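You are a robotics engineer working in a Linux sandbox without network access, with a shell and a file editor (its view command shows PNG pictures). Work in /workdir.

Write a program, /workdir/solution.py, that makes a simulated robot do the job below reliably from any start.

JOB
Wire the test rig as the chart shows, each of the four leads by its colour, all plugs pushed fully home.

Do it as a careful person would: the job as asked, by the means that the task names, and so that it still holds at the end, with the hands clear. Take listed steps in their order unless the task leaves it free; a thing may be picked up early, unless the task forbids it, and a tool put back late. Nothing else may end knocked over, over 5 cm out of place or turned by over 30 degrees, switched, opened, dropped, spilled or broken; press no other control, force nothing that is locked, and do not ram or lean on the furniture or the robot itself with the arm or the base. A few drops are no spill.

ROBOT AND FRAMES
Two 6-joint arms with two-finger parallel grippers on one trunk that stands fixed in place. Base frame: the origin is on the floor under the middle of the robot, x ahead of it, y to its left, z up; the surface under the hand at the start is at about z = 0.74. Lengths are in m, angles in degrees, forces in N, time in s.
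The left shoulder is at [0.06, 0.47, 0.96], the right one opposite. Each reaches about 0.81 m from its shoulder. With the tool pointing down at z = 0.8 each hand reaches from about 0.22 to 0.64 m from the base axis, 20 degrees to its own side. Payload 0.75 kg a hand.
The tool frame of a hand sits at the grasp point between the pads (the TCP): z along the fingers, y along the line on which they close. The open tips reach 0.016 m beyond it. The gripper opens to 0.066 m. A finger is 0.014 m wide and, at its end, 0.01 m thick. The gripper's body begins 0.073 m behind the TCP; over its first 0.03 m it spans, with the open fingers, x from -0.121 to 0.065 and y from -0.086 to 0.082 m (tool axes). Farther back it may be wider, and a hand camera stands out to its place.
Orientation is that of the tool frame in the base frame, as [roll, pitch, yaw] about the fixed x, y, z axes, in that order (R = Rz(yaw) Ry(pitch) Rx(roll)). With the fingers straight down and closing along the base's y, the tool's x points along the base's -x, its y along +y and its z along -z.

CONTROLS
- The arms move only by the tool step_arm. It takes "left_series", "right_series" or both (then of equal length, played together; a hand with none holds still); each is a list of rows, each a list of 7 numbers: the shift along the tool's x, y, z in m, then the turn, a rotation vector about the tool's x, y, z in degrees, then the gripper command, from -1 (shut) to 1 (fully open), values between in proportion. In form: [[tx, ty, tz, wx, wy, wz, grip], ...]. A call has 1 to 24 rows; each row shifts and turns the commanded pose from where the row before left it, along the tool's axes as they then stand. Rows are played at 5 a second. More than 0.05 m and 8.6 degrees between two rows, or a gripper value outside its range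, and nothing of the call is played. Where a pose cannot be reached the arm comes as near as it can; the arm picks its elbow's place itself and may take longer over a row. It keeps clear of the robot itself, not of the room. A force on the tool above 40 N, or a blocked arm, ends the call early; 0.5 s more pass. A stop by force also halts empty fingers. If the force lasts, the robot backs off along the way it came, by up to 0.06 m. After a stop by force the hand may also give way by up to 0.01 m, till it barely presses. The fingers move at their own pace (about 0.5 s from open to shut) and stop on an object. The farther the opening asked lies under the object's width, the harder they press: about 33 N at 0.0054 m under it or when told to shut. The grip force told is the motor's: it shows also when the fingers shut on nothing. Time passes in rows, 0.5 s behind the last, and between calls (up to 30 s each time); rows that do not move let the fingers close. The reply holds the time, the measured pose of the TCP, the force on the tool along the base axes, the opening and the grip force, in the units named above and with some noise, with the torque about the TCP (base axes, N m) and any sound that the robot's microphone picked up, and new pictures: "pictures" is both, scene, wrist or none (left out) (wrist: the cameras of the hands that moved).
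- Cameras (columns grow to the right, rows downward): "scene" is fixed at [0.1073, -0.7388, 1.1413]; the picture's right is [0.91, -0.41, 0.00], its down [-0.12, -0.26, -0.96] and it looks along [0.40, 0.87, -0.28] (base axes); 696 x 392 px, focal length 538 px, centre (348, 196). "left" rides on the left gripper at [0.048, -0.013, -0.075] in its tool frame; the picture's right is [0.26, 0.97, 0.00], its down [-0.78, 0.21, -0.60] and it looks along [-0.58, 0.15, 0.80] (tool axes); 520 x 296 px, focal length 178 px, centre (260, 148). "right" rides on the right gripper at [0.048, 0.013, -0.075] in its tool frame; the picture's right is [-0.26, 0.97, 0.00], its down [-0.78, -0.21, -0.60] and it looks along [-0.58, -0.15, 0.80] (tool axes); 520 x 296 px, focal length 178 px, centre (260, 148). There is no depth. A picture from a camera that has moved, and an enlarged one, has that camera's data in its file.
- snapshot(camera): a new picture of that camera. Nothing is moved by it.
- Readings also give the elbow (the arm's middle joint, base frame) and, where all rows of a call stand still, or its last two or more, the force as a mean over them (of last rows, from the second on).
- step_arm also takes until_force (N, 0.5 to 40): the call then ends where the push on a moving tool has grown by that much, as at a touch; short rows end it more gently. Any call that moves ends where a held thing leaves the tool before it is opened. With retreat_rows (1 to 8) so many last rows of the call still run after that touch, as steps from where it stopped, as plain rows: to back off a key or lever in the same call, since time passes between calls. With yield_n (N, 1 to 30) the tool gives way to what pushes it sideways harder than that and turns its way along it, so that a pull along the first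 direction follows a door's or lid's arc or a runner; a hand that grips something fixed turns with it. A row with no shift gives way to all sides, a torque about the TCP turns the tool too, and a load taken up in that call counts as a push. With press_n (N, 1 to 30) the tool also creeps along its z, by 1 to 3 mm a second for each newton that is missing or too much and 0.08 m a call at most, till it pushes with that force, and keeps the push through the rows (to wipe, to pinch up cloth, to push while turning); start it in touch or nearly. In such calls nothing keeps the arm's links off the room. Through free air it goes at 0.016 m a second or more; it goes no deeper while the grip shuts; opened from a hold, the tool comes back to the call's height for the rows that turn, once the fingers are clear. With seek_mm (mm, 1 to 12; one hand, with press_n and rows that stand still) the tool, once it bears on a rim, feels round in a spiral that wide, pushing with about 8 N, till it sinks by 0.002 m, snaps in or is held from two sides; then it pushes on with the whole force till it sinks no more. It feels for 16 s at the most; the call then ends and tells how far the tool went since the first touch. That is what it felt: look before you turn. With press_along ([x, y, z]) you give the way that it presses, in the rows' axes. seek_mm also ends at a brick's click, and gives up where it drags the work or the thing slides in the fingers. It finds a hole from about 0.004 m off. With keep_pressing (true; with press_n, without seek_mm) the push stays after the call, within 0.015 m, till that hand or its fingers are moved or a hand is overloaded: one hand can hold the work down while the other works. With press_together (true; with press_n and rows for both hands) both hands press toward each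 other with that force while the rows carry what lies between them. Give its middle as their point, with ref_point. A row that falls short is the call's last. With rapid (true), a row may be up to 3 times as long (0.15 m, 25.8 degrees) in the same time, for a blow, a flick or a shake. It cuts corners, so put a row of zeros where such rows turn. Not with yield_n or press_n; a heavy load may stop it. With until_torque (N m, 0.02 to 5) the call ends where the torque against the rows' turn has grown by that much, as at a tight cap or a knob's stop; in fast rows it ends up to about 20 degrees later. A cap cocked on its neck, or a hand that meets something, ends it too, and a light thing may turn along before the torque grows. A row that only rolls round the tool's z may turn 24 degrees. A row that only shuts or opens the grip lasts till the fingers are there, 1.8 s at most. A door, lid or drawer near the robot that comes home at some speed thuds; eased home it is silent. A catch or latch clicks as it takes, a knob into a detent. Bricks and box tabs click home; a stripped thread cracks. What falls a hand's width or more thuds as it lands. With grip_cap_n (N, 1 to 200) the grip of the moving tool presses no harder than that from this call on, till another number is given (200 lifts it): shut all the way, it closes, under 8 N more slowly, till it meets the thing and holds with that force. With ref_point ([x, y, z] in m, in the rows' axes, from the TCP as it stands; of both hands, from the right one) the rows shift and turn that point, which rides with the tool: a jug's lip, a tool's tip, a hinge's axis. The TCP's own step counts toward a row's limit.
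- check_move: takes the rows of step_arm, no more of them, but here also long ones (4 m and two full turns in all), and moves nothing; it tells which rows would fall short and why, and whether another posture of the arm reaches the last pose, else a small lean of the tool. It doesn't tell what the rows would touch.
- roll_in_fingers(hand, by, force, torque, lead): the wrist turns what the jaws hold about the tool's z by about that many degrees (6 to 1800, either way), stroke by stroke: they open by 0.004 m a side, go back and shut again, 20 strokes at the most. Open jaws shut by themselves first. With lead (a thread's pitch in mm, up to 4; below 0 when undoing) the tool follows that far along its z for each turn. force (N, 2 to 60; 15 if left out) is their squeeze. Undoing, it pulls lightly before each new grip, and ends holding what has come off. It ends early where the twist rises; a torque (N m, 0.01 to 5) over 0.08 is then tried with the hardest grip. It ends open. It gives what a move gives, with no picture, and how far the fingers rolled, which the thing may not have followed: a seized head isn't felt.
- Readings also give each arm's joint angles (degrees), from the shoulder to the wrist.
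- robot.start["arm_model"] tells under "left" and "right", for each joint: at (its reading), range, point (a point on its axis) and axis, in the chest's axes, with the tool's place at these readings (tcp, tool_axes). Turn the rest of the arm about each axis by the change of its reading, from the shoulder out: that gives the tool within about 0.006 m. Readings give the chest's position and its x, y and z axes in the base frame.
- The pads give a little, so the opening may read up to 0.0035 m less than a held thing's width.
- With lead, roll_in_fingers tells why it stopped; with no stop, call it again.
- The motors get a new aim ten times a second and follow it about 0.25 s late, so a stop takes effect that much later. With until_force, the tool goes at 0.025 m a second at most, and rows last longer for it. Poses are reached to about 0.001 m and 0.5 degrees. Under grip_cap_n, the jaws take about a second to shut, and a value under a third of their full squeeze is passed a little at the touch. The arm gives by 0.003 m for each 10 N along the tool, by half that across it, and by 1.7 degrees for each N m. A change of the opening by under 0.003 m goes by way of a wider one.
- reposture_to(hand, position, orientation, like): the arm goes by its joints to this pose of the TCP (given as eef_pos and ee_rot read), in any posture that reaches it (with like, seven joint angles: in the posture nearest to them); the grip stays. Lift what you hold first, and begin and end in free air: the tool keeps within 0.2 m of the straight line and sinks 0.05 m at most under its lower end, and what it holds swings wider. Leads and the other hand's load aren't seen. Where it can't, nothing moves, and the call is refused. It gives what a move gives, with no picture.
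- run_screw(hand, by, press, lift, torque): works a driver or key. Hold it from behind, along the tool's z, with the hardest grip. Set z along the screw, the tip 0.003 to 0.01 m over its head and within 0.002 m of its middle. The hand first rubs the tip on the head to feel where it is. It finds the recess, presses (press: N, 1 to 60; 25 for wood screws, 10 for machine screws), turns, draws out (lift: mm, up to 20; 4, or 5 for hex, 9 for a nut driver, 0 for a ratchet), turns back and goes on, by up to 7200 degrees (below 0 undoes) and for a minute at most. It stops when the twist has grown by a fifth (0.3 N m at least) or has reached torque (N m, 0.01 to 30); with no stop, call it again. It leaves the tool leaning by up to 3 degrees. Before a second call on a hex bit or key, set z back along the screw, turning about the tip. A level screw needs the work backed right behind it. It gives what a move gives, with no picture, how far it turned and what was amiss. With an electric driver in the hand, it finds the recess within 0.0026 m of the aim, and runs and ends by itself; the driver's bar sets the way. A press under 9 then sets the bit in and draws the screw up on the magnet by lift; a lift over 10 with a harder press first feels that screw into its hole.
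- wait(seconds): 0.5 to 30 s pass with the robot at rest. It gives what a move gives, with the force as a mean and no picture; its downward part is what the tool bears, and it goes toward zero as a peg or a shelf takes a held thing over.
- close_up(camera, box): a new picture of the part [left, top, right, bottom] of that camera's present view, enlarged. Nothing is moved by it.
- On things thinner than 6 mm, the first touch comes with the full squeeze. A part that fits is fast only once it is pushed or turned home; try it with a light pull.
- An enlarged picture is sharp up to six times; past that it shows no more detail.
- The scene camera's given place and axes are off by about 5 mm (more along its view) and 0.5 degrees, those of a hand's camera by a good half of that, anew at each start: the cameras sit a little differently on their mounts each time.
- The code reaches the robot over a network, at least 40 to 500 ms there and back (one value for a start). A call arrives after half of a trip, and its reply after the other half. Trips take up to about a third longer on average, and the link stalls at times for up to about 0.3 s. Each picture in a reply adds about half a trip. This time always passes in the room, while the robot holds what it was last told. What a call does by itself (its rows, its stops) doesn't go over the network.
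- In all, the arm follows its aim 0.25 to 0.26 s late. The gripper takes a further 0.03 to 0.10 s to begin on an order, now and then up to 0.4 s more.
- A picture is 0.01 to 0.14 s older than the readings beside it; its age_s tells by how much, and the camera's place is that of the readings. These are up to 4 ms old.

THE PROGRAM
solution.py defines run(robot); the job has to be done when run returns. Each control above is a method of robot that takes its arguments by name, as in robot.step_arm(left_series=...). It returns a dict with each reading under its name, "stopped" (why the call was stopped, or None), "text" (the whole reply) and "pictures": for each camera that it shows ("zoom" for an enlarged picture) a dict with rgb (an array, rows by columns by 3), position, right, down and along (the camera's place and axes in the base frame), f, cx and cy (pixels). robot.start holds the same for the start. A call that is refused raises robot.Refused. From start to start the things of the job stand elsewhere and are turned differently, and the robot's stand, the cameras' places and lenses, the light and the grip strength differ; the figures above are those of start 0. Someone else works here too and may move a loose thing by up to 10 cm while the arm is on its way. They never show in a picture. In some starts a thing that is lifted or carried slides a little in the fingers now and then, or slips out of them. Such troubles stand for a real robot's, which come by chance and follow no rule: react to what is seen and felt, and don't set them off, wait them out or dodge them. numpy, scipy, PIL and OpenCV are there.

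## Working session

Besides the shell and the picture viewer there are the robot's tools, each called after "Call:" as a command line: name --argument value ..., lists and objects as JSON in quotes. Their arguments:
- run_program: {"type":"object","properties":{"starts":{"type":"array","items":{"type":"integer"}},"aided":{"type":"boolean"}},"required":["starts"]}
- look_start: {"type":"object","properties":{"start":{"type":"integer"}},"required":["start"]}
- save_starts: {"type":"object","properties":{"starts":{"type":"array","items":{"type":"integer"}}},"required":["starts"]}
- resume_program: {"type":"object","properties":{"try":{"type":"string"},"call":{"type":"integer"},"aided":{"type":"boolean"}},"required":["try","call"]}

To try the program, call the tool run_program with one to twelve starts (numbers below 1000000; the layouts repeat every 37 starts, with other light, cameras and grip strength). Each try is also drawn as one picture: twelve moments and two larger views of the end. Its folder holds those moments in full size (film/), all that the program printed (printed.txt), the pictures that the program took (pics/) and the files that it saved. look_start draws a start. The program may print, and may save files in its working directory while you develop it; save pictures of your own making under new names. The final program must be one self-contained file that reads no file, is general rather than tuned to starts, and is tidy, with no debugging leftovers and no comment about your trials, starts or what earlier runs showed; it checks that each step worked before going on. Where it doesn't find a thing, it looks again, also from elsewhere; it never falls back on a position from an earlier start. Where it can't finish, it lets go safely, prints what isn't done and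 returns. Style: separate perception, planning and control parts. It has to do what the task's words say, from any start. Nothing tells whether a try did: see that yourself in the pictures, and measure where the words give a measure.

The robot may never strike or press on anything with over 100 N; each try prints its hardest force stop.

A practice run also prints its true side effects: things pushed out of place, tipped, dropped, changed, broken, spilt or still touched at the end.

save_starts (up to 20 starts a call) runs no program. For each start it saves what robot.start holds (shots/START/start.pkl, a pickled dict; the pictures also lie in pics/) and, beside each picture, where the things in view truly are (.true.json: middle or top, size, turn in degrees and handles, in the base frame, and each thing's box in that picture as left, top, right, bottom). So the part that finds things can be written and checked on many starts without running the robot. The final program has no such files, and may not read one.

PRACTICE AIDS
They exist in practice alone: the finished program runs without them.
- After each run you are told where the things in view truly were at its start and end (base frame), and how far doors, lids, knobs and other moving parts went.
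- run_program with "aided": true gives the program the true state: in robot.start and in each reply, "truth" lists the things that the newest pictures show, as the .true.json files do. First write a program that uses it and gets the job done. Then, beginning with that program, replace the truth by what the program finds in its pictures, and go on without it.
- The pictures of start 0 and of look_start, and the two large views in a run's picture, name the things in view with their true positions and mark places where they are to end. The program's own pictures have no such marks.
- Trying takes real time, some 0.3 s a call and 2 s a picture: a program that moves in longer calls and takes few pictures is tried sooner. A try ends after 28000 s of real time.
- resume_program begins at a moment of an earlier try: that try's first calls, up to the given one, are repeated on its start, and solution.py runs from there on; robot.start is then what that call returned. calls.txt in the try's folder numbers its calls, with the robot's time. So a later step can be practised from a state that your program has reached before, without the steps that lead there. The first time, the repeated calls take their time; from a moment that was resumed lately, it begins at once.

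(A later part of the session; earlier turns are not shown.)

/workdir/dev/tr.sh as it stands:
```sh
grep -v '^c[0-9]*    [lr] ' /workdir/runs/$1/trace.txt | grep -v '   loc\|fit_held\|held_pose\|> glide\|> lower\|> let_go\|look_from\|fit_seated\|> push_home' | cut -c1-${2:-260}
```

Call:
run_program --starts '[64,101,38,40,43,47,52,72,39,61,57,49]'

```text
start 64: the program ran to its end; ended at 502 s after 383 calls; force stops 1, the hardest at 40 N; side effects: none; picture: runs/029_start64/film.png
truly, at the start (base frame, m): red test lead middle [0.353, 0.33, 0.743]; red banana plug middle [0.467, 0.322, 0.745], turned -110.0 degrees; red banana plug middle [0.444, 0.262, 0.745], turned -110.0 degrees; black test lead middle [0.414, 0.277, 0.743]; black banana plug middle [0.528, 0.274, 0.745], turned -108.0 degrees; black banana plug middle [0.508, 0.213, 0.745], turned -108.0 degrees; white test lead middle [0.355, 0.179, 0.742]; white wide plug middle [0.463, 0.154, 0.744], turned -120.0 degrees; white narrow plug middle [0.431, 0.099, 0.743], turned -120.0 degrees; orange test lead middle [0.377, -0.108, 0.742]; orange wide plug middle [0.479, -0.062, 0.744], turned -82.0 degrees; orange narrow plug middle [0.487, -0.126, 0.743], turned -82.0 degrees; small mid-frame middle [0.471, -0.336, 0.754], turned -90.0 degrees; yellow-banded battery middle [0.617, -0.336, 0.753], turned -90.0 degrees
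truly, at the end (base frame, m): red test lead middle [0.439, 0.265, 0.761]; red banana plug middle [0.544, 0.325, 0.78], turned -90.0 degrees; red banana plug middle [0.544, 0.204, 0.78], turned -90.0 degrees; black test lead middle [0.439, 0.224, 0.762]; black banana plug middle [0.544, 0.285, 0.78], turned -90.0 degrees; black banana plug middle [0.544, 0.164, 0.78], turned -90.0 degrees; white test lead middle [0.439, 0.077, 0.76]; white wide plug middle [0.543, 0.12, 0.78], turned -90.0 degrees; white narrow plug middle [0.542, 0.034, 0.779], turned -92.0 degrees; orange test lead middle [0.44, -0.061, 0.762]; orange wide plug middle [0.543, -0.006, 0.78], turned -90.0 degrees; orange narrow plug middle [0.542, -0.115, 0.78], turned -90.0 degrees; pocketed screen frame middle [0.471, -0.428, 0.754], turned -90.0 degrees; small mid-frame middle [0.471, -0.336, 0.754], turned -90.0 degrees; black contact bar middle [0.485, 0.54, 0.751], turned -90.0 degrees; yellow torch module middle [0.55, 0.54, 0.751], turned -90.0 degrees
All eight plugs are home.

start 101: the program ran to its end; ended at 583 s after 394 calls; force stops 1, the hardest at 40 N; side effects: none; picture: runs/029_start101/film.png
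truly, at the start (base frame, m): red test lead middle [0.353, 0.33, 0.743]; red banana plug middle [0.467, 0.322, 0.745], turned -110.0 degrees; red banana plug middle [0.444, 0.262, 0.745], turned -110.0 degrees; black test lead middle [0.414, 0.277, 0.743]; black banana plug middle [0.528, 0.274, 0.745], turned -108.0 degrees; black banana plug middle [0.508, 0.213, 0.745], turned -108.0 degrees; white test lead middle [0.355, 0.179, 0.742]; white wide plug middle [0.463, 0.154, 0.744], turned -120.0 degrees; white narrow plug middle [0.431, 0.099, 0.743], turned -120.0 degrees; orange test lead middle [0.377, -0.108, 0.742]; orange wide plug middle [0.479, -0.062, 0.744], turned -82.0 degrees; orange narrow plug middle [0.487, -0.126, 0.743], turned -82.0 degrees; black contact bar middle [0.485, 0.54, 0.751], turned -90.0 degrees; small mid-frame middle [0.471, -0.336, 0.754], turned -90.0 degrees; yellow torch module middle [0.55, 0.54, 0.751], turned -90.0 degrees; green charger board middle [0.485, 0.61, 0.755], turned -90.0 degrees
truly, at the end (base frame, m): red test lead middle [0.439, 0.267, 0.761]; red banana plug middle [0.544, 0.325, 0.78], turned -90.0 degrees; red banana plug middle [0.545, 0.204, 0.78], turned -90.0 degrees; black test lead middle [0.439, 0.224, 0.762]; black banana plug middle [0.544, 0.285, 0.78], turned -90.0 degrees; black banana plug middle [0.544, 0.164, 0.78], turned -90.0 degrees; white test lead middle [0.439, 0.076, 0.762]; white wide plug middle [0.543, 0.12, 0.78], turned -90.0 degrees; white narrow plug middle [0.542, 0.034, 0.78], turned -90.0 degrees; orange test lead middle [0.44, -0.061, 0.762]; orange wide plug middle [0.543, -0.006, 0.78], turned -90.0 degrees; orange narrow plug middle [0.542, -0.115, 0.78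], turned -90.0 degrees; pocketed screen frame middle [0.471, -0.428, 0.754], turned -90.0 degrees; small mid-frame middle [0.471, -0.336, 0.754], turned -90.0 degrees; black contact bar middle [0.485, 0.54, 0.751], turned -90.0 degrees; green charger board middle [0.485, 0.61, 0.755], turned -90.0 degrees
DC SUPPLY +: the plug is not in the fingers
All eight plugs are home.

start 38: the program ran to its end; ended at 443 s after 383 calls; force stops 0; side effects: none; picture: runs/029_start38/film.png
truly, at the start (base frame, m): red test lead middle [0.291, 0.057, 0.743]; red banana plug middle [0.371, 0.138, 0.745], turned -61.0 degrees; red banana plug middle [0.402, 0.082, 0.745], turned -61.0 degrees; black test lead middle [0.327, -0.039, 0.744]; black banana plug middle [0.429, 0.014, 0.745], turned -79.0 degrees; black banana plug middle [0.44, -0.049, 0.745], turned -79.0 degrees; white test lead middle [0.275, -0.101, 0.743]; white wide plug middle [0.383, -0.103, 0.745], turned -107.0 degrees; white narrow plug middle [0.371, -0.156, 0.743], turned -104.0 degrees; orange test lead middle [0.327, -0.314, 0.742]; orange wide plug middle [0.397, -0.228, 0.744], turned -56.0 degrees; orange narrow plug middle [0.432, -0.281, 0.743], turned -56.0 degrees; small mid-frame middle [0.421, -0.486, 0.754], turned -90.0 degrees; yellow-banded battery middle [0.567, -0.486, 0.753], turned -90.0 degrees; pocketed screen frame middle [0.421, -0.578, 0.754], turned -90.0 degrees
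truly, at the end (base frame, m): red test lead middle [0.389, 0.116, 0.761]; red banana plug middle [0.494, 0.175, 0.78], turned -90.0 degrees; red banana plug middle [0.494, 0.054, 0.78], turned -90.0 degrees; black test lead middle [0.389, 0.071, 0.762]; black banana plug middle [0.494, 0.135, 0.78], turned -90.0 degrees; black banana plug middle [0.494, 0.014, 0.78], turned -89.0 degrees; white test lead middle [0.389, -0.076, 0.762]; white wide plug middle [0.493, -0.03, 0.78], turned -90.0 degrees; white narrow plug middle [0.492, -0.116, 0.78], turned -90.0 degrees; orange test lead middle [0.39, -0.211, 0.762]; orange wide plug middle [0.493, -0.156, 0.78], turned -90.0 degrees; orange narrow plug middle [0.492, -0.265, 0.78], turned -90.0 degrees; small mid-frame middle [0.421, -0.486, 0.754], turned -90.0 degrees; pocketed screen frame middle [0.421, -0.578, 0.754], turned -90.0 degrees; yellow-banded battery middle [0.567, -0.486, 0.753], turned -90.0 degrees; blue back cover middle [0.571, -0.578, 0.755], turned -90.0 degrees
All eight plugs are home.

start 40: the program ran to its end; ended at 565 s after 382 calls; force stops 0; side effects: none; picture: runs/029_start40/film.png
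truly, at the start (base frame, m): red test lead middle [0.377, 0.41, 0.743]; red banana plug middle [0.49, 0.397, 0.745], turned -113.0 degrees; red banana plug middle [0.465, 0.338, 0.745], turned -113.0 degrees; black test lead middle [0.302, 0.231, 0.743]; black banana plug middle [0.416, 0.22, 0.745], turned -112.0 degrees; black banana plug middle [0.392, 0.161, 0.745], turned -112.0 degrees; white test lead middle [0.317, 0.076, 0.742]; white wide plug middle [0.428, 0.081, 0.744], turned -104.0 degrees; white narrow plug middle [0.412, 0.019, 0.743], turned -104.0 degrees; orange test lead middle [0.322, -0.077, 0.742]; orange wide plug middle [0.432, -0.062, 0.744], turned -99.0 degrees; orange narrow plug middle [0.422, -0.125, 0.743], turned -99.0 degrees; small mid-frame middle [0.421, -0.336, 0.754], turned -90.0 degrees; black contact bar middle [0.435, 0.54, 0.751], turned -90.0 degrees; yellow torch module middle [0.5, 0.54, 0.751], turned -90.0 degrees; yellow-banded battery middle [0.567, -0.336, 0.753], turned -90.0 degrees
truly, at the end (base frame, m): red test lead middle [0.389, 0.264, 0.762]; red banana plug middle [0.494, 0.325, 0.78], turned -90.0 degrees; red banana plug middle [0.494, 0.204, 0.78], turned -90.0 degrees; black test lead middle [0.389, 0.224, 0.761]; black banana plug middle [0.494, 0.285, 0.78], turned -90.0 degrees; black banana plug middle [0.494, 0.164, 0.78], turned -90.0 degrees; white test lead middle [0.389, 0.076, 0.761]; white wide plug middle [0.493, 0.12, 0.78], turned -90.0 degrees; white narrow plug middle [0.492, 0.034, 0.779], turned -90.0 degrees; orange test lead middle [0.39, -0.061, 0.761]; orange wide plug middle [0.492, -0.005, 0.779], turned -90.0 degrees; orange narrow plug middle [0.492, -0.115, 0.78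], turned -90.0 degrees; pocketed screen frame middle [0.421, -0.428, 0.754], turned -90.0 degrees; small mid-frame middle [0.421, -0.336, 0.754], turned -90.0 degrees; black contact bar middle [0.435, 0.54, 0.751], turned -90.0 degrees; yellow torch module middle [0.5, 0.54, 0.751], turned -90.0 degrees
All eight plugs are home.

start 43: the program ran to its end; ended at 541 s after 391 calls; force stops 0; side effects: none; picture: runs/029_start43/film.png
truly, at the start (base frame, m): red test lead middle [0.335, 0.269, 0.743]; red banana plug middle [0.449, 0.272, 0.745], turned -105.0 degrees; red banana plug middle [0.432, 0.21, 0.745], turned -105.0 degrees; black test lead middle [0.281, 0.091, 0.743]; black banana plug middle [0.388, 0.133, 0.745], turned -85.0 degrees; black banana plug middle [0.393, 0.069, 0.745], turned -85.0 degrees; white test lead middle [0.352, 0.022, 0.742]; white wide plug middle [0.468, 0.011, 0.744], turned -128.0 degrees; white narrow plug middle [0.428, -0.039, 0.743], turned -128.0 degrees; orange test lead middle [0.344, -0.09, 0.742]; orange wide plug middle [0.452, -0.112, 0.744], turned -118.0 degrees; orange narrow plug middle [0.422, -0.168, 0.743], turned -118.0 degrees; black contact bar middle [0.435, 0.49, 0.751], turned -90.0 degrees; small mid-frame middle [0.421, -0.386, 0.754], turned -90.0 degrees; yellow torch module middle [0.5, 0.49, 0.751], turned -90.0 degrees; green charger board middle [0.435, 0.56, 0.755], turned -90.0 degrees
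truly, at the end (base frame, m): red test lead middle [0.389, 0.215, 0.761]; red banana plug middle [0.494, 0.275, 0.78], turned -90.0 degrees; red banana plug middle [0.494, 0.154, 0.78], turned -90.0 degrees; black test lead middle [0.389, 0.174, 0.762]; black banana plug middle [0.494, 0.235, 0.78], turned -90.0 degrees; black banana plug middle [0.494, 0.114, 0.78], turned -90.0 degrees; white test lead middle [0.395, 0.0, 0.761]; white wide plug middle [0.493, 0.07, 0.78], turned -90.0 degrees; white narrow plug middle [0.492, -0.016, 0.78], turned -90.0 degrees; orange test lead middle [0.39, -0.111, 0.762]; orange wide plug middle [0.493, -0.056, 0.78], turned -90.0 degrees; orange narrow plug middle [0.492, -0.165, 0.78], turned -90.0 degrees; small mid-frame middle [0.421, -0.386, 0.754], turned -90.0 degrees; pocketed screen frame middle [0.421, -0.478, 0.754], turned -90.0 degrees; black contact bar middle [0.435, 0.49, 0.751], turned -90.0 degrees; green charger board middle [0.435, 0.56, 0.755], turned -90.0 degrees
All eight plugs are home.

start 47: the program ran to its end; ended at 454 s after 376 calls; force stops 0; side effects: none; picture: runs/029_start47/film.png
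truly, at the start (base frame, m): red test lead middle [0.359, 0.328, 0.743]; red banana plug middle [0.467, 0.29, 0.745], turned -126.0 degrees; red banana plug middle [0.429, 0.238, 0.745], turned -126.0 degrees; black test lead middle [0.286, 0.155, 0.743]; black banana plug middle [0.396, 0.185, 0.745], turned -91.0 degrees; black banana plug middle [0.395, 0.121, 0.745], turned -91.0 degrees; white test lead middle [0.285, 0.026, 0.742]; white wide plug middle [0.395, 0.04, 0.744], turned -100.0 degrees; white narrow plug middle [0.383, -0.023, 0.743], turned -100.0 degrees; orange test lead middle [0.358, -0.163, 0.742]; orange wide plug middle [0.464, -0.129, 0.744], turned -89.0 degrees; orange narrow plug middle [0.464, -0.193, 0.743], turned -89.0 degrees; small mid-frame middle [0.421, -0.336, 0.754], turned -90.0 degrees; black contact bar middle [0.435, 0.54, 0.751], turned -90.0 degrees; yellow-banded battery middle [0.567, -0.336, 0.753], turned -90.0 degrees
truly, at the end (base frame, m): red test lead middle [0.389, 0.267, 0.761]; red banana plug middle [0.494, 0.325, 0.78], turned -90.0 degrees; red banana plug middle [0.494, 0.204, 0.78], turned -90.0 degrees; black test lead middle [0.389, 0.223, 0.762]; black banana plug middle [0.494, 0.285, 0.78], turned -90.0 degrees; black banana plug middle [0.495, 0.164, 0.78], turned -90.0 degrees; white test lead middle [0.389, 0.078, 0.761]; white wide plug middle [0.493, 0.12, 0.78], turned -90.0 degrees; white narrow plug middle [0.492, 0.034, 0.78], turned -90.0 degrees; orange test lead middle [0.39, -0.06, 0.762]; orange wide plug middle [0.493, -0.006, 0.78], turned -90.0 degrees; orange narrow plug middle [0.492, -0.115, 0.78], turned -90.0 degrees; pocketed screen frame middle [0.421, -0.428,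 0.754], turned -90.0 degrees; small mid-frame middle [0.421, -0.336, 0.754], turned -90.0 degrees; blue back cover middle [0.571, -0.428, 0.755], turned -90.0 degrees; yellow-banded battery middle [0.567, -0.336, 0.753], turned -90.0 degrees
All eight plugs are home.

start 52: the program ran to its end; ended at 940 s after 718 calls; force stops 0; side effects: none; picture: runs/029_start52/film.png
truly, at the start (base frame, m): red test lead middle [0.37, 0.258, 0.743]; red banana plug middle [0.479, 0.226, 0.745], turned -122.0 degrees; red banana plug middle [0.445, 0.172, 0.745], turned -122.0 degrees; black test lead middle [0.318, 0.022, 0.743]; black banana plug middle [0.432, 0.029, 0.745], turned -103.0 degrees; black banana plug middle [0.418, -0.034, 0.745], turned -103.0 degrees; white test lead middle [0.274, -0.147, 0.743]; white wide plug middle [0.365, -0.086, 0.744], turned -73.0 degrees; white narrow plug middle [0.387, -0.146, 0.743], turned -74.0 degrees; orange test lead middle [0.268, -0.184, 0.743]; orange wide plug middle [0.386, -0.209, 0.744], turned -115.0 degrees; orange narrow plug middle [0.337, -0.256, 0.743], turned -110.0 degrees; black contact bar middle [0.435, 0.39, 0.751], turned -90.0 degrees; green charger board middle [0.435, 0.46, 0.755], turned -90.0 degrees
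truly, at the end (base frame, m): red test lead middle [0.389, 0.113, 0.762]; red banana plug middle [0.494, 0.175, 0.78], turned -90.0 degrees; red banana plug middle [0.494, 0.054, 0.78], turned -90.0 degrees; black test lead middle [0.389, 0.075, 0.761]; black banana plug middle [0.494, 0.135, 0.78], turned -90.0 degrees; black banana plug middle [0.494, 0.014, 0.78], turned -90.0 degrees; white test lead middle [0.347, -0.084, 0.754]; white wide plug middle [0.492, -0.03, 0.78], turned -90.0 degrees; white narrow plug middle [0.376, -0.161, 0.743], turned -62.0 degrees; orange test lead middle [0.35, -0.248, 0.753]; orange wide plug middle [0.39, -0.177, 0.745], turned -97.0 degrees; orange narrow plug middle [0.492, -0.265, 0.78], turned -90.0 degrees; small mid-frame middle [0.421, -0.486, 0.754], turned -90.0 degrees; pocketed screen frame middle [0.421, -0.578, 0.754], turned -90.0 degrees; yellow-banded battery middle [0.567, -0.486, 0.753], turned -90.0 degrees; blue back cover middle [0.571, -0.578, 0.755], turned -90.0 degrees
METER IN: the fingers came down on something
METER IN: the fingers came down on something
METER OUT: the fingers came down on something
METER OUT: the fingers came down on something
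METER IN: the fingers came down on something
METER IN: the fingers came down on something
METER OUT: the fingers came down on something
METER OUT: the fingers came down on something
METER IN: the fingers came down on something
METER IN: the fingers came down on something
METER OUT: the fingers came down on something
METER OUT: the fingers came down on something
METER IN: the fingers came down on something
METER IN: the fingers came down on something
METER OUT: the fingers came down on something
METER OUT: the fingers came down on something
Not done: METER IN, METER OUT

start 72: the program ran to its end; ended at 633 s after 463 calls; force stops 0; side effects: none; picture: runs/029_start72/film.png
truly, at the start (base frame, m): red test lead middle [0.277, 0.291, 0.743]; red banana plug middle [0.383, 0.25, 0.745], turned -127.0 degrees; red banana plug middle [0.345, 0.199, 0.745], turned -127.0 degrees; black test lead middle [0.347, 0.18, 0.744]; black banana plug middle [0.453, 0.216, 0.745], turned -87.0 degrees; black banana plug middle [0.456, 0.152, 0.745], turned -87.0 degrees; white test lead middle [0.26, 0.047, 0.742]; white wide plug middle [0.36, 0.094, 0.744], turned -82.0 degrees; white narrow plug middle [0.369, 0.03, 0.743], turned -82.0 degrees; orange test lead middle [0.3, -0.165, 0.742]; orange wide plug middle [0.407, -0.136, 0.744], turned -91.0 degrees; orange narrow plug middle [0.406, -0.2, 0.743], turned -91.0 degrees; black contact bar middle [0.435, 0.49, 0.751], turned -90.0 degrees; small mid-frame middle [0.421, -0.386, 0.754], turned -90.0 degrees; yellow torch module middle [0.5, 0.49, 0.751], turned -90.0 degrees
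truly, at the end (base frame, m): red test lead middle [0.389, 0.217, 0.761]; red banana plug middle [0.494, 0.275, 0.78], turned -90.0 degrees; red banana plug middle [0.494, 0.154, 0.78], turned -90.0 degrees; black test lead middle [0.39, 0.166, 0.763]; black banana plug middle [0.494, 0.235, 0.78], turned -90.0 degrees; black banana plug middle [0.494, 0.114, 0.78], turned -90.0 degrees; white test lead middle [0.389, 0.025, 0.761]; white wide plug middle [0.492, 0.07, 0.78], turned -90.0 degrees; white narrow plug middle [0.492, -0.015, 0.78], turned -90.0 degrees; orange test lead middle [0.39, -0.109, 0.762]; orange wide plug middle [0.493, -0.056, 0.78], turned -90.0 degrees; orange narrow plug middle [0.492, -0.164, 0.78], turned -90.0 degrees; small mid-frame middle [0.421, -0.386, 0.754], turned -90.0 degrees; pocketed screen frame middle [0.421, -0.478, 0.754], turned -90.0 degrees; yellow-banded battery middle [0.567, -0.386, 0.753], turned -90.0 degrees; blue back cover middle [0.571, -0.478, 0.755], turned -90.0 degrees
DC SUPPLY USB: the fingers came down on something
DC SUPPLY USB: the fingers came down on something
DC SUPPLY USB: the fingers came down on something
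BOOT JIG +: the fingers came down on something
DC SUPPLY +: the fingers came down on something
DC SUPPLY +: the fingers came down on something
All eight plugs are home.

start 39: the program ran to its end; ended at 595 s after 438 calls; force stops 0; side effects: none; picture: runs/029_start39/film.png
truly, at the start (base frame, m): red test lead middle [0.287, 0.12, 0.743]; red banana plug middle [0.383, 0.176, 0.745], turned -77.0 degrees; red banana plug middle [0.405, 0.112, 0.745], turned -83.0 degrees; black test lead middle [0.303, 0.143, 0.746]; black banana plug middle [0.398, 0.151, 0.745], turned 106.0 degrees; black banana plug middle [0.405, 0.091, 0.746], turned 59.0 degrees; white test lead middle [0.306, 0.024, 0.742]; white wide plug middle [0.414, 0.009, 0.744], turned -111.0 degrees; white narrow plug middle [0.389, -0.049, 0.743], turned -114.0 degrees; orange test lead middle [0.278, -0.2, 0.742]; orange wide plug middle [0.344, -0.11, 0.744], turned -53.0 degrees; orange narrow plug middle [0.382, -0.162, 0.743], turned -53.0 degrees; small mid-frame middle [0.421, -0.386, 0.754], turned -90.0 degrees; black contact bar middle [0.435, 0.49, 0.751], turned -90.0 degrees; yellow torch module middle [0.5, 0.49, 0.751], turned -90.0 degrees; wiring chart middle [0.754, -0.006, 0.873], turned -90.0 degrees
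truly, at the end (base frame, m): red test lead middle [0.394, 0.203, 0.762]; red banana plug middle [0.494, 0.275, 0.78], turned -89.0 degrees; red banana plug middle [0.494, 0.154, 0.78], turned -90.0 degrees; black test lead middle [0.403, 0.175, 0.763]; black banana plug middle [0.494, 0.235, 0.78], turned 90.0 degrees; black banana plug middle [0.494, 0.114, 0.78], turned 90.0 degrees; white test lead middle [0.41, 0.073, 0.771]; white wide plug middle [0.492, 0.07, 0.78], turned -90.0 degrees; white narrow plug middle [0.492, -0.016, 0.78], turned -90.0 degrees; orange test lead middle [0.389, -0.111, 0.76]; orange wide plug middle [0.492, -0.056, 0.779], turned -90.0 degrees; orange narrow plug middle [0.492, -0.165, 0.78], turned -90.0 degrees; small mid-frame middle [0.421, -0.386, 0.754], turned -90.0 degrees; pocketed screen frame middle [0.421, -0.478, 0.754], turned -90.0 degrees; yellow-banded battery middle [0.567, -0.386, 0.753], turned -90.0 degrees; blue back cover middle [0.571, -0.478, 0.755], turned -90.0 degrees
DC SUPPLY +: the fingers came down on something
DC SUPPLY +: the fingers came down on something
DC SUPPLY +: the left arm was stopped: stopped in row 1 (left hand): the held thing left the tool; the commanded pose is now the measured one
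All eight plugs are home.

start 61: the program ran to its end; ended at 443 s after 391 calls; force stops 0; side effects: none; picture: runs/029_start61/film.png
truly, at the start (base frame, m): red test lead middle [0.314, 0.138, 0.743]; red banana plug middle [0.421, 0.177, 0.745], turned -86.0 degrees; red banana plug middle [0.425, 0.113, 0.745], turned -86.0 degrees; black test lead middle [0.313, 0.108, 0.743]; black banana plug middle [0.421, 0.149, 0.745], turned -86.0 degrees; black banana plug middle [0.425, 0.085, 0.745], turned -87.0 degrees; white test lead middle [0.305, -0.004, 0.742]; white wide plug middle [0.414, 0.014, 0.744], turned -97.0 degrees; white narrow plug middle [0.406, -0.049, 0.743], turned -97.0 degrees; orange test lead middle [0.365, -0.19, 0.742]; orange wide plug middle [0.454, -0.124, 0.744], turned -70.0 degrees; orange narrow plug middle [0.476, -0.184, 0.743], turned -70.0 degrees; small mid-frame middle [0.421, -0.386, 0.754], turned -90.0 degrees
truly, at the end (base frame, m): red test lead middle [0.389, 0.216, 0.761]; red banana plug middle [0.494, 0.275, 0.78], turned -90.0 degrees; red banana plug middle [0.494, 0.154, 0.78], turned -90.0 degrees; black test lead middle [0.389, 0.176, 0.762]; black banana plug middle [0.494, 0.235, 0.78], turned -90.0 degrees; black banana plug middle [0.494, 0.114, 0.78], turned -90.0 degrees; white test lead middle [0.389, 0.027, 0.762]; white wide plug middle [0.493, 0.07, 0.78], turned -90.0 degrees; white narrow plug middle [0.492, -0.016, 0.78], turned -90.0 degrees; orange test lead middle [0.39, -0.111, 0.762]; orange wide plug middle [0.493, -0.056, 0.78], turned -90.0 degrees; orange narrow plug middle [0.492, -0.165, 0.78], turned -90.0 degrees; small mid-frame middle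 [0.421, -0.386, 0.754], turned -90.0 degrees; pocketed screen frame middle [0.421, -0.478, 0.754], turned -90.0 degrees; yellow-banded battery middle [0.567, -0.386, 0.753], turned -90.0 degrees; blue back cover middle [0.571, -0.478, 0.755], turned -90.0 degrees
DC SUPPLY +: the fingers came down on something
All eight plugs are home.

start 57: the program ran to its end; ended at 491 s after 411 calls; force stops 0; side effects: none; picture: runs/029_start57/film.png
truly, at the start (base frame, m): red test lead middle [0.358, 0.184, 0.743]; red banana plug middle [0.471, 0.172, 0.745], turned -112.0 degrees; red banana plug middle [0.447, 0.113, 0.745], turned -112.0 degrees; black test lead middle [0.345, -0.015, 0.743]; black banana plug middle [0.427, 0.065, 0.745], turned -62.0 degrees; black banana plug middle [0.457, 0.008, 0.745], turned -62.0 degrees; white test lead middle [0.314, -0.127, 0.742]; white wide plug middle [0.394, -0.051, 0.744], turned -62.0 degrees; white narrow plug middle [0.423, -0.108, 0.743], turned -63.0 degrees; orange test lead middle [0.365, -0.208, 0.742]; orange wide plug middle [0.475, -0.189, 0.744], turned -98.0 degrees; orange narrow plug middle [0.466, -0.253, 0.743], turned -98.0 degrees; black contact bar middle [0.435, 0.39, 0.751], turned -90.0 degrees; yellow torch module middle [0.5, 0.39, 0.751], turned -90.0 degrees; wiring chart middle [0.76, -0.054, 0.873], turned -95.0 degrees
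truly, at the end (base frame, m): red test lead middle [0.389, 0.115, 0.762]; red banana plug middle [0.494, 0.175, 0.78], turned -90.0 degrees; red banana plug middle [0.494, 0.054, 0.78], turned -90.0 degrees; black test lead middle [0.389, 0.072, 0.761]; black banana plug middle [0.495, 0.135, 0.78], turned -90.0 degrees; black banana plug middle [0.494, 0.014, 0.78], turned -90.0 degrees; white test lead middle [0.389, -0.074, 0.761]; white wide plug middle [0.493, -0.03, 0.78], turned -90.0 degrees; white narrow plug middle [0.492, -0.116, 0.78], turned -90.0 degrees; orange test lead middle [0.39, -0.212, 0.762]; orange wide plug middle [0.493, -0.156, 0.78], turned -90.0 degrees; orange narrow plug middle [0.492, -0.265, 0.78], turned -90.0 degrees; small mid-frame middle [0.421, -0.486, 0.754], turned -90.0 degrees; pocketed screen frame middle [0.421, -0.578, 0.754], turned -90.0 degrees; yellow-banded battery middle [0.567, -0.486, 0.753], turned -90.0 degrees; blue back cover middle [0.571, -0.578, 0.755], turned -90.0 degrees
All eight plugs are home.

start 49: the program ran to its end; ended at 486 s after 410 calls; force stops 0; side effects: none; picture: runs/029_start49/film.png
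truly, at the start (base frame, m): red test lead middle [0.343, 0.274, 0.743]; red banana plug middle [0.456, 0.254, 0.745], turned -116.0 degrees; red banana plug middle [0.427, 0.196, 0.745], turned -116.0 degrees; black test lead middle [0.307, 0.156, 0.743]; black banana plug middle [0.413, 0.112, 0.745], turned -129.0 degrees; black banana plug middle [0.372, 0.062, 0.745], turned -129.0 degrees; white test lead middle [0.346, -0.008, 0.743]; white wide plug middle [0.46, -0.003, 0.744], turned -112.0 degrees; white narrow plug middle [0.436, -0.062, 0.743], turned -112.0 degrees; orange test lead middle [0.243, -0.071, 0.742]; orange wide plug middle [0.348, -0.032, 0.744], turned -87.0 degrees; orange narrow plug middle [0.351, -0.096, 0.743], turned -87.0 degrees; black contact bar middle [0.435, 0.49, 0.751], turned -90.0 degrees; yellow torch module middle [0.5, 0.49, 0.751], turned -90.0 degrees; small mid-frame middle [0.421, -0.386, 0.754], turned -90.0 degrees; green charger board middle [0.435, 0.56, 0.755], turned -90.0 degrees
truly, at the end (base frame, m): red test lead middle [0.389, 0.216, 0.761]; red banana plug middle [0.494, 0.275, 0.78], turned -90.0 degrees; red banana plug middle [0.494, 0.154, 0.78], turned -90.0 degrees; black test lead middle [0.389, 0.176, 0.762]; black banana plug middle [0.494, 0.235, 0.78], turned -90.0 degrees; black banana plug middle [0.494, 0.114, 0.78], turned -90.0 degrees; white test lead middle [0.396, -0.003, 0.763]; white wide plug middle [0.492, 0.07, 0.78], turned -90.0 degrees; white narrow plug middle [0.492, -0.016, 0.779], turned -88.0 degrees; orange test lead middle [0.39, -0.104, 0.762]; orange wide plug middle [0.492, -0.056, 0.78], turned -90.0 degrees; orange narrow plug middle [0.492, -0.165,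 0.78], turned -90.0 degrees; small mid-frame middle [0.421, -0.386, 0.754], turned -90.0 degrees; pocketed screen frame middle [0.421, -0.478, 0.754], turned -90.0 degrees; yellow-banded battery middle [0.567, -0.386, 0.753], turned -90.0 degrees; blue back cover middle [0.571, -0.478, 0.755], turned -90.0 degrees
METER OUT: the fingers came down on something
All eight plugs are home.
```

```bash
cd /workdir; sh dev/tr.sh 029_start52 250 | grep -v 'loose_plugs\|= plan_relay\|= plan_drag\|in_line' | awk '{n=substr($1,2)+0} n<520' | tail -75; ls runs/029_start52/ov | grep find | tr '\n' ' '
```

```text
c284 = choose_move -> [wn(-61.7,-147.7,3.2 y20 p0.0 r0) s0.99 room20/2 under-orange, METER IN, False]
c284 = plan -> grasp right lean20 back19 ease11
c287 = look_closer -> wn(-62.0,-146.8,3.3 y21 p0.1 r0) s1.00 room20/1 under-orange
c287 = plan -> grasp right lean15 back19 ease11
c287 > pick right wn(-62.0,-146.8,3.3 y21 p0.1 r0) s1.00 room20/1 under-orange (-19.0,0.0,13.9 y180 p15.0 r180)
c291 !! pick the fingers came down on something
c297 = choose_move -> [wn(-60.0,-150.0,3.2 y18 p0.0 r0) s0.99 room20/2 under-orange, METER IN, False]
c297 = plan -> grasp right lean20 back19 ease11
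c300 = look_closer -> wn(-59.5,-149.1,3.3 y19 p0.1 r0) s1.00 room20/1 under-orange
c300 = plan -> grasp right lean20 back19 ease11
c300 > pick right wn(-59.5,-149.1,3.3 y19 p0.1 r0) s1.00 room20/1 under-orange (-19.0,0.0,14.1 y180 p20.0 r180)
c305 !! pick the fingers came down on something
c311 = choose_move -> [wn(-58.6,-150.7,3.2 y18 p0.0 r0) s0.99 room20/2 under-orange, METER IN, False]
c311 = plan -> grasp right lean25 back19 ease12 wc(-157.5,-163.2,2.2 y-36 p-0.0 r0) s1.00 room20/20 to (-168.0,-91.7,2.3 y-54 p-0.0 r0)
c313 > pick right wc(-157.5,-163.2,2.2 y-36 p-0.0 r0) s1.00 room20/20 (-19.0,0.0,15.3 y180 p25.0 r180)
c327 > drag right (-168.0,-91.7,2.3 y-54 p-0.0 r0)
c337 = choose_move -> [ow(-75.9,-156.7,4.0 y-41 p0.1 r-0) s0.99 room4/20 under-white, METER OUT, False]
c337 = plan -> grasp right lean25 back19 ease12
c340 = look_closer -> ow(-76.3,-158.1,3.6 y-39 p0.4 r-0) s0.96 room3/20
c340 = plan -> grasp right lean25 back19 ease12
c340 > pick right ow(-76.3,-158.1,3.6 y-39 p0.4 r-0) s0.96 room3/20 (-19.0,0.0,13.4 y180 p25.0 r180)
c345 !! pick the fingers came down on something
c351 = choose_move -> [ow(-66.4,-155.4,4.0 y-29 p0.1 r-0) s0.99 room3/20 under-white, METER OUT, False]
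c351 = plan -> grasp right lean25 back19 ease12
c354 = look_closer -> ow(-66.5,-157.2,3.4 y-28 p0.8 r-1) s1.00 room3/20
c354 = plan -> grasp right lean25 back19 ease12
c354 > pick right ow(-66.5,-157.2,3.4 y-28 p0.8 r-1) s1.00 room3/20 (-19.0,0.0,13.4 y180 p25.0 r180)
c360 !! pick the fingers came down on something
c366 = choose_move -> [ow(-66.1,-156.0,4.0 y-30 p0.1 r-0) s0.98 room3/20 under-white, METER OUT, True]
c366 = plan -> grasp right lean5 back19 ease9 oc(-153.0,-130.6,2.2 y32 p-0.0 r0) s1.00 room20/20 to (-157.9,-217.6,2.3 y62 p-0.0 r0)
c368 > pick right oc(-153.0,-130.6,2.2 y32 p-0.0 r0) s1.00 room20/20 (-19.0,0.0,14.3 y180 p5.0 r180)
c383 > drag right (-157.9,-217.6,2.3 y62 p-0.0 r0)
c395 = choose_move -> [wn(-85.5,-159.2,3.3 y32 p0.0 r0) s0.93 room20/2 under-orange, METER IN, False]
c395 = plan -> grasp right lean15 back19 ease11
c398 = look_closer -> wn(-87.3,-158.0,3.3 y34 p-0.0 r-0) s0.91 room20/1 under-orange
c398 = plan -> grasp right lean15 back19 ease10
c398 > pick right wn(-87.3,-158.0,3.3 y34 p-0.0 r-0) s0.91 room20/1 under-orange (-19.0,0.0,13.9 y180 p15.0 r180)
c403 !! pick the fingers came down on something
c409 = choose_move -> [wn(-81.7,-161.0,3.3 y30 p0.0 r0) s0.95 room20/2 under-orange, METER IN, False]
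c409 = plan -> grasp right lean15 back19 ease11
c412 = look_closer -> wn(-83.6,-160.8,3.3 y31 p-0.0 r0) s0.91 room20/1 under-orange
c412 = plan -> grasp right lean15 back19 ease11
c412 > pick right wn(-83.6,-160.8,3.3 y31 p-0.0 r0) s0.91 room20/1 under-orange (-19.0,0.0,13.9 y180 p15.0 r180)
c416 !! pick the fingers came down on something
c422 = choose_move -> [wn(-77.6,-162.9,3.3 y27 p-0.0 r1) s0.96 room20/2 under-orange, METER IN, False]
c422 = plan -> grasp right lean25 back19 ease12 wc(-149.7,-187.4,2.2 y-41 p-0.0 r0) s1.00 room20/20 to (-145.3,-111.6,2.2 y-68 p-0.0 r0)
c424 > pick right wc(-149.7,-187.4,2.2 y-41 p-0.0 r0) s1.00 room20/20 (-19.0,0.0,15.3 y180 p25.0 r180)
c436 > drag right (-145.3,-111.6,2.2 y-68 p-0.0 r0)
c445 = choose_move -> [ow(-65.5,-160.7,4.0 y-28 p0.1 r-0) s0.99 room4/20 under-white, METER OUT, False]
c445 = plan -> grasp right lean25 back19 ease12
c448 = look_closer -> ow(-65.4,-162.6,3.6 y-26 p0.5 r-0) s0.98 room3/20
c448 = plan -> grasp right lean25 back19 ease12
c448 > pick right ow(-65.4,-162.6,3.6 y-26 p0.5 r-0) s0.98 room3/20 (-19.0,0.0,13.4 y180 p25.0 r180)
c453 !! pick the fingers came down on something
c459 = choose_move -> [ow(-64.5,-160.2,4.0 y-26 p0.1 r-0) s0.98 room3/20 under-white, METER OUT, False]
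c459 = plan -> grasp right lean25 back19 ease12
c462 = look_closer -> ow(-64.3,-161.8,3.5 y-24 p0.7 r-0) s0.98 room3/20
c462 = plan -> grasp right lean25 back19 ease12
c462 > pick right ow(-64.3,-161.8,3.5 y-24 p0.7 r-0) s0.98 room3/20 (-19.0,0.0,13.4 y180 p25.0 r180)
c468 !! pick the fingers came down on something
c474 = choose_move -> [ow(-63.9,-160.2,3.9 y-25 p0.2 r-0) s0.99 room3/20 under-white, METER OUT, False]
c474 = plan -> grasp right lean-5 back19 ease8 oc(-143.6,-138.3,2.2 y27 p-0.0 r0) s1.00 room18/20 to (-191.5,-193.5,2.3 y52 p-0.0 r0)
c476 > pick right oc(-143.6,-138.3,2.2 y27 p-0.0 r0) s1.00 room18/20 (-19.0,0.0,14.3 y180 p-5.0 r180)
c490 > drag right (-191.5,-193.5,2.3 y52 p-0.0 r0)
c502 = choose_move -> [wn(-113.8,-155.5,3.3 y30 p0.0 r0) s0.93 room20/2, METER IN, False]
c502 = plan -> grasp right lean10 back19 ease10
c505 = look_closer -> wn(-114.8,-154.7,3.3 y32 p-0.0 r-0) s0.91 room20/2 under-orange
c505 = plan -> grasp right lean10 back19 ease10
c505 > pick right wn(-114.8,-154.7,3.3 y32 p-0.0 r-0) s0.91 room20/2 under-orange (-19.0,0.0,13.6 y180 p10.0 r180)
c509 !! pick the fingers came down on something
c515 = choose_move -> [wn(-108.5,-157.9,3.3 y28 p-0.0 r0) s0.92 room20/2, METER IN, False]
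c515 = plan -> grasp right lean10 back19 ease10
c518 = look_closer -> wn(-108.6,-156.2,3.3 y30 p-0.0 r-0) s0.91 room20/1 under-orange
c518 = plan -> grasp right lean10 back19 ease10
c518 > pick right wn(-108.6,-156.2,3.3 y30 p-0.0 r-0) s0.91 room20/1 under-orange (-19.0,0.0,13.6 y180 p10.0 r180)
0004_002find.jpg 0007_004find.jpg 0011_006find.jpg 0014_008find.jpg 0074_018find.jpg 0078_020find.jpg 0115_028find.jpg 0118_030find.jpg 0155_038find.jpg 0158_040find.jpg 0195_046find.jpg 0198_048find.jpg 0238_054find.jpg 0242_056find.jpg 0284_062find.jpg 0287_064find.jpg 0297_066find.jpg 0300_068find.jpg 0311_070find.jpg 0337_073find.jpg 0340_075find.jpg 0351_077find.jpg 0354_079find.jpg 0366_081find.jpg 0395_084find.jpg 0398_086find.jpg 0409_088find.jpg 0412_090find.jpg 0422_092find.jpg 0445_095find.jpg 0448_097find.jpg 0459_099find.jpg 0462_101find.jpg 0474_103find.jpg 0502_106find.jpg 0505_108find.jpg 0515_110find.jpg 0518_112find.jpg 0529_114find.jpg 0551_117find.jpg 0554_119find.jpg 0565_121find.jpg 0568_123find.jpg 0579_125find.jpg 0604_128find.jpg 0607_130find.jpg 0618_132find.jpg 0621_134find.jpg 0631_136find.jpg 0652_139find.jpg 0655_141find.jpg 0667_143find.jpg 0670_145find.jpg 0681_147find.jpg 
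```

```bash
cd /workdir; python - <<'EOF'
import glob,cv2,numpy as np,os
d='/workdir/runs/029_start52/ov/'
names=[f for f in sorted(os.listdir(d)) if 'find' in f and f[:4] in ('0011','0074','0284','0287','0311','0337','0340','0366','0395','0398','0445','0502')]
ims=[cv2.resize(cv2.imread(d+f),(624,355)) for f in names][:12]
while len(ims)%3: ims.append(ims[0]*0)
cv2.imwrite('/workdir/view/g.png',np.vstack([np.hstack(ims[i:i+3]) for i in range(0,len(ims),3)]))
EOF
awk '{n=substr($1,2)+0} (n>=287&&n<=293)||(n>=340&&n<=347)' runs/029_start52/trace.txt | cut -c1-200; sh dev/tr.sh 029_start52 250 | grep 'choose_move' | head -7
```

```text
c287 = loose_plugs -> [wn(-62.0,-146.8,3.3 y21 p0.1 r0) s1.00 room20/1 under-orange]
c287 = look_closer -> wn(-62.0,-146.8,3.3 y21 p0.1 r0) s1.00 room20/1 under-orange
c287 = plan -> grasp right lean15 back19 ease11
c287 > pick right wn(-62.0,-146.8,3.3 y21 p0.1 r0) s1.00 room20/1 under-orange (-19.0,0.0,13.9 y180 p15.0 r180)
c288    r 5 tcp(-79.6,-152.7,38.0 y21 p-15.1 r-0) lead [-0.1 -1.3 -5. ] F [-3.2 -4.2  2.1] o18.7 q-11/32  
c288 > lower right (-80.1,-152.8,14.3 y-159 p15.0 r180)
c289    r 1 tcp(-79.5,-152.0,34.3 y20 p-14.8 r0) lead [ 0.2 -0.9 -4.9] F [-3.8 -2.9  1.7] o18.7 q-10/32  
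c290    r 1 tcp(-80.3,-153.9,29.7 y20 p-14.7 r0) lead [-2.9 -4.1 -7.7] F [0.6 1.3 1.8] o18.7 q-11/31  
c291    r 1 tcp(-80.7,-153.8,26.6 y21 p-14.8 r-0) lead [-4.1 -1.5 -8.6] F [-2.8 -3.4  6.6] o19.2 q-11/31  
c291 !! pick the fingers came down on something
c291 > let_go right
c292    r 1 tcp(-82.9,-154.9,26.8 y21 p-14.1 r-0) lead [ 1.7  2.7 12.3] F [ 1.7  1.3 -2.6] o18.5 q-11/32  
c293    r 1 tcp(-83.2,-153.7,28.2 y21 p-14.3 r-0) lead [ 2.   1.4 10.9] F [ 4.   4.5 -2.5] o28.4 q-11/32  
c340 = loose_plugs -> [ow(-76.3,-158.1,3.6 y-39 p0.4 r-0) s0.96 room3/20]
c340 = look_closer -> ow(-76.3,-158.1,3.6 y-39 p0.4 r-0) s0.96 room3/20
c340 = plan -> grasp right lean25 back19 ease12
c340 > pick right ow(-76.3,-158.1,3.6 y-39 p0.4 r-0) s0.96 room3/20 (-19.0,0.0,13.4 y180 p25.0 r180)
c341    r 5 tcp(-90.6,-145.5,36.8 y-39 p-25.0 r-0) lead [-2.2 -5.6 -7.1] F [0.7 1.1 2.4] o22.6 q-30/56  
c341 > lower right (-91.4,-146.6,14.1 y141 p25.0 r180)
c342    r 1 tcp(-91.8,-146.7,32.2 y-39 p-24.9 r-0) lead [-1.7 -5.2 -6.4] F [0.7 0.5 1.4] o22.6 q-30/56  
c343    r 1 tcp(-91.7,-148.1,28.1 y-39 p-24.9 r-0) lead [-1.6 -3.8 -6.2] F [-1.  -0.8  1.4] o22.6 q-30/55  
c344    r 1 tcp(-92.4,-145.4,24.8 y-39 p-25.0 r0) lead [-2.4 -3.5 -6.9] F [0.8 0.2 2.7] o22.6 q-30/55  
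c345    r 1 tcp(-90.8,-144.8,24.4 y-39 p-25.0 r1) lead [ -1.5  -6.9 -10.5] F [-2.2  0.5 10. ] o21.9 q-31/54  
c345 !! pick the fingers came down on something
c345 > let_go right
c346    r 1 tcp(-91.9,-145.2,24.6 y-39 p-24.8 r0) lead [ 2.2  0.3 12.4] F [ 2.4  4.4 -2.7] o22.6 q-30/54  
c347    r 1 tcp(-91.6,-145.4,25.2 y-39 p-24.7 r0) lead [ 1.9  0.5 11.8] F [-0.9 -0.9 -0.4] o32.5 q-30/54  
c11 = choose_move -> [on(-156.2,-272.1,3.3 y-20 p0.1 r0) s0.98 room20/20, PHONE PORT, False]
c74 = choose_move -> [bb(-62.4,16.9,4.6 y-13 p0.2 r0) s1.00 room20/20, BOOT JIG -, False]
c115 = choose_move -> [bb(-77.7,-49.8,4.6 y-38 p0.1 r-0) s1.00 room20/20, DC SUPPLY -, False]
c155 = choose_move -> [rb(-50.9,157.8,4.5 y-33 p0.1 r0) s0.98 room20/20, DC SUPPLY +, False]
c195 = choose_move -> [rb(-15.6,216.6,4.5 y29 p0.1 r0) s0.99 room20/20, BOOT JIG +, False]
c238 = choose_move -> [ww(-125.4,-93.4,4.0 y21 p0.0 r0) s0.84 room20/20, DC SUPPLY USB, False]
c284 = choose_move -> [wn(-61.7,-147.7,3.2 y20 p0.0 r0) s0.99 room20/2 under-orange, METER IN, False]
```

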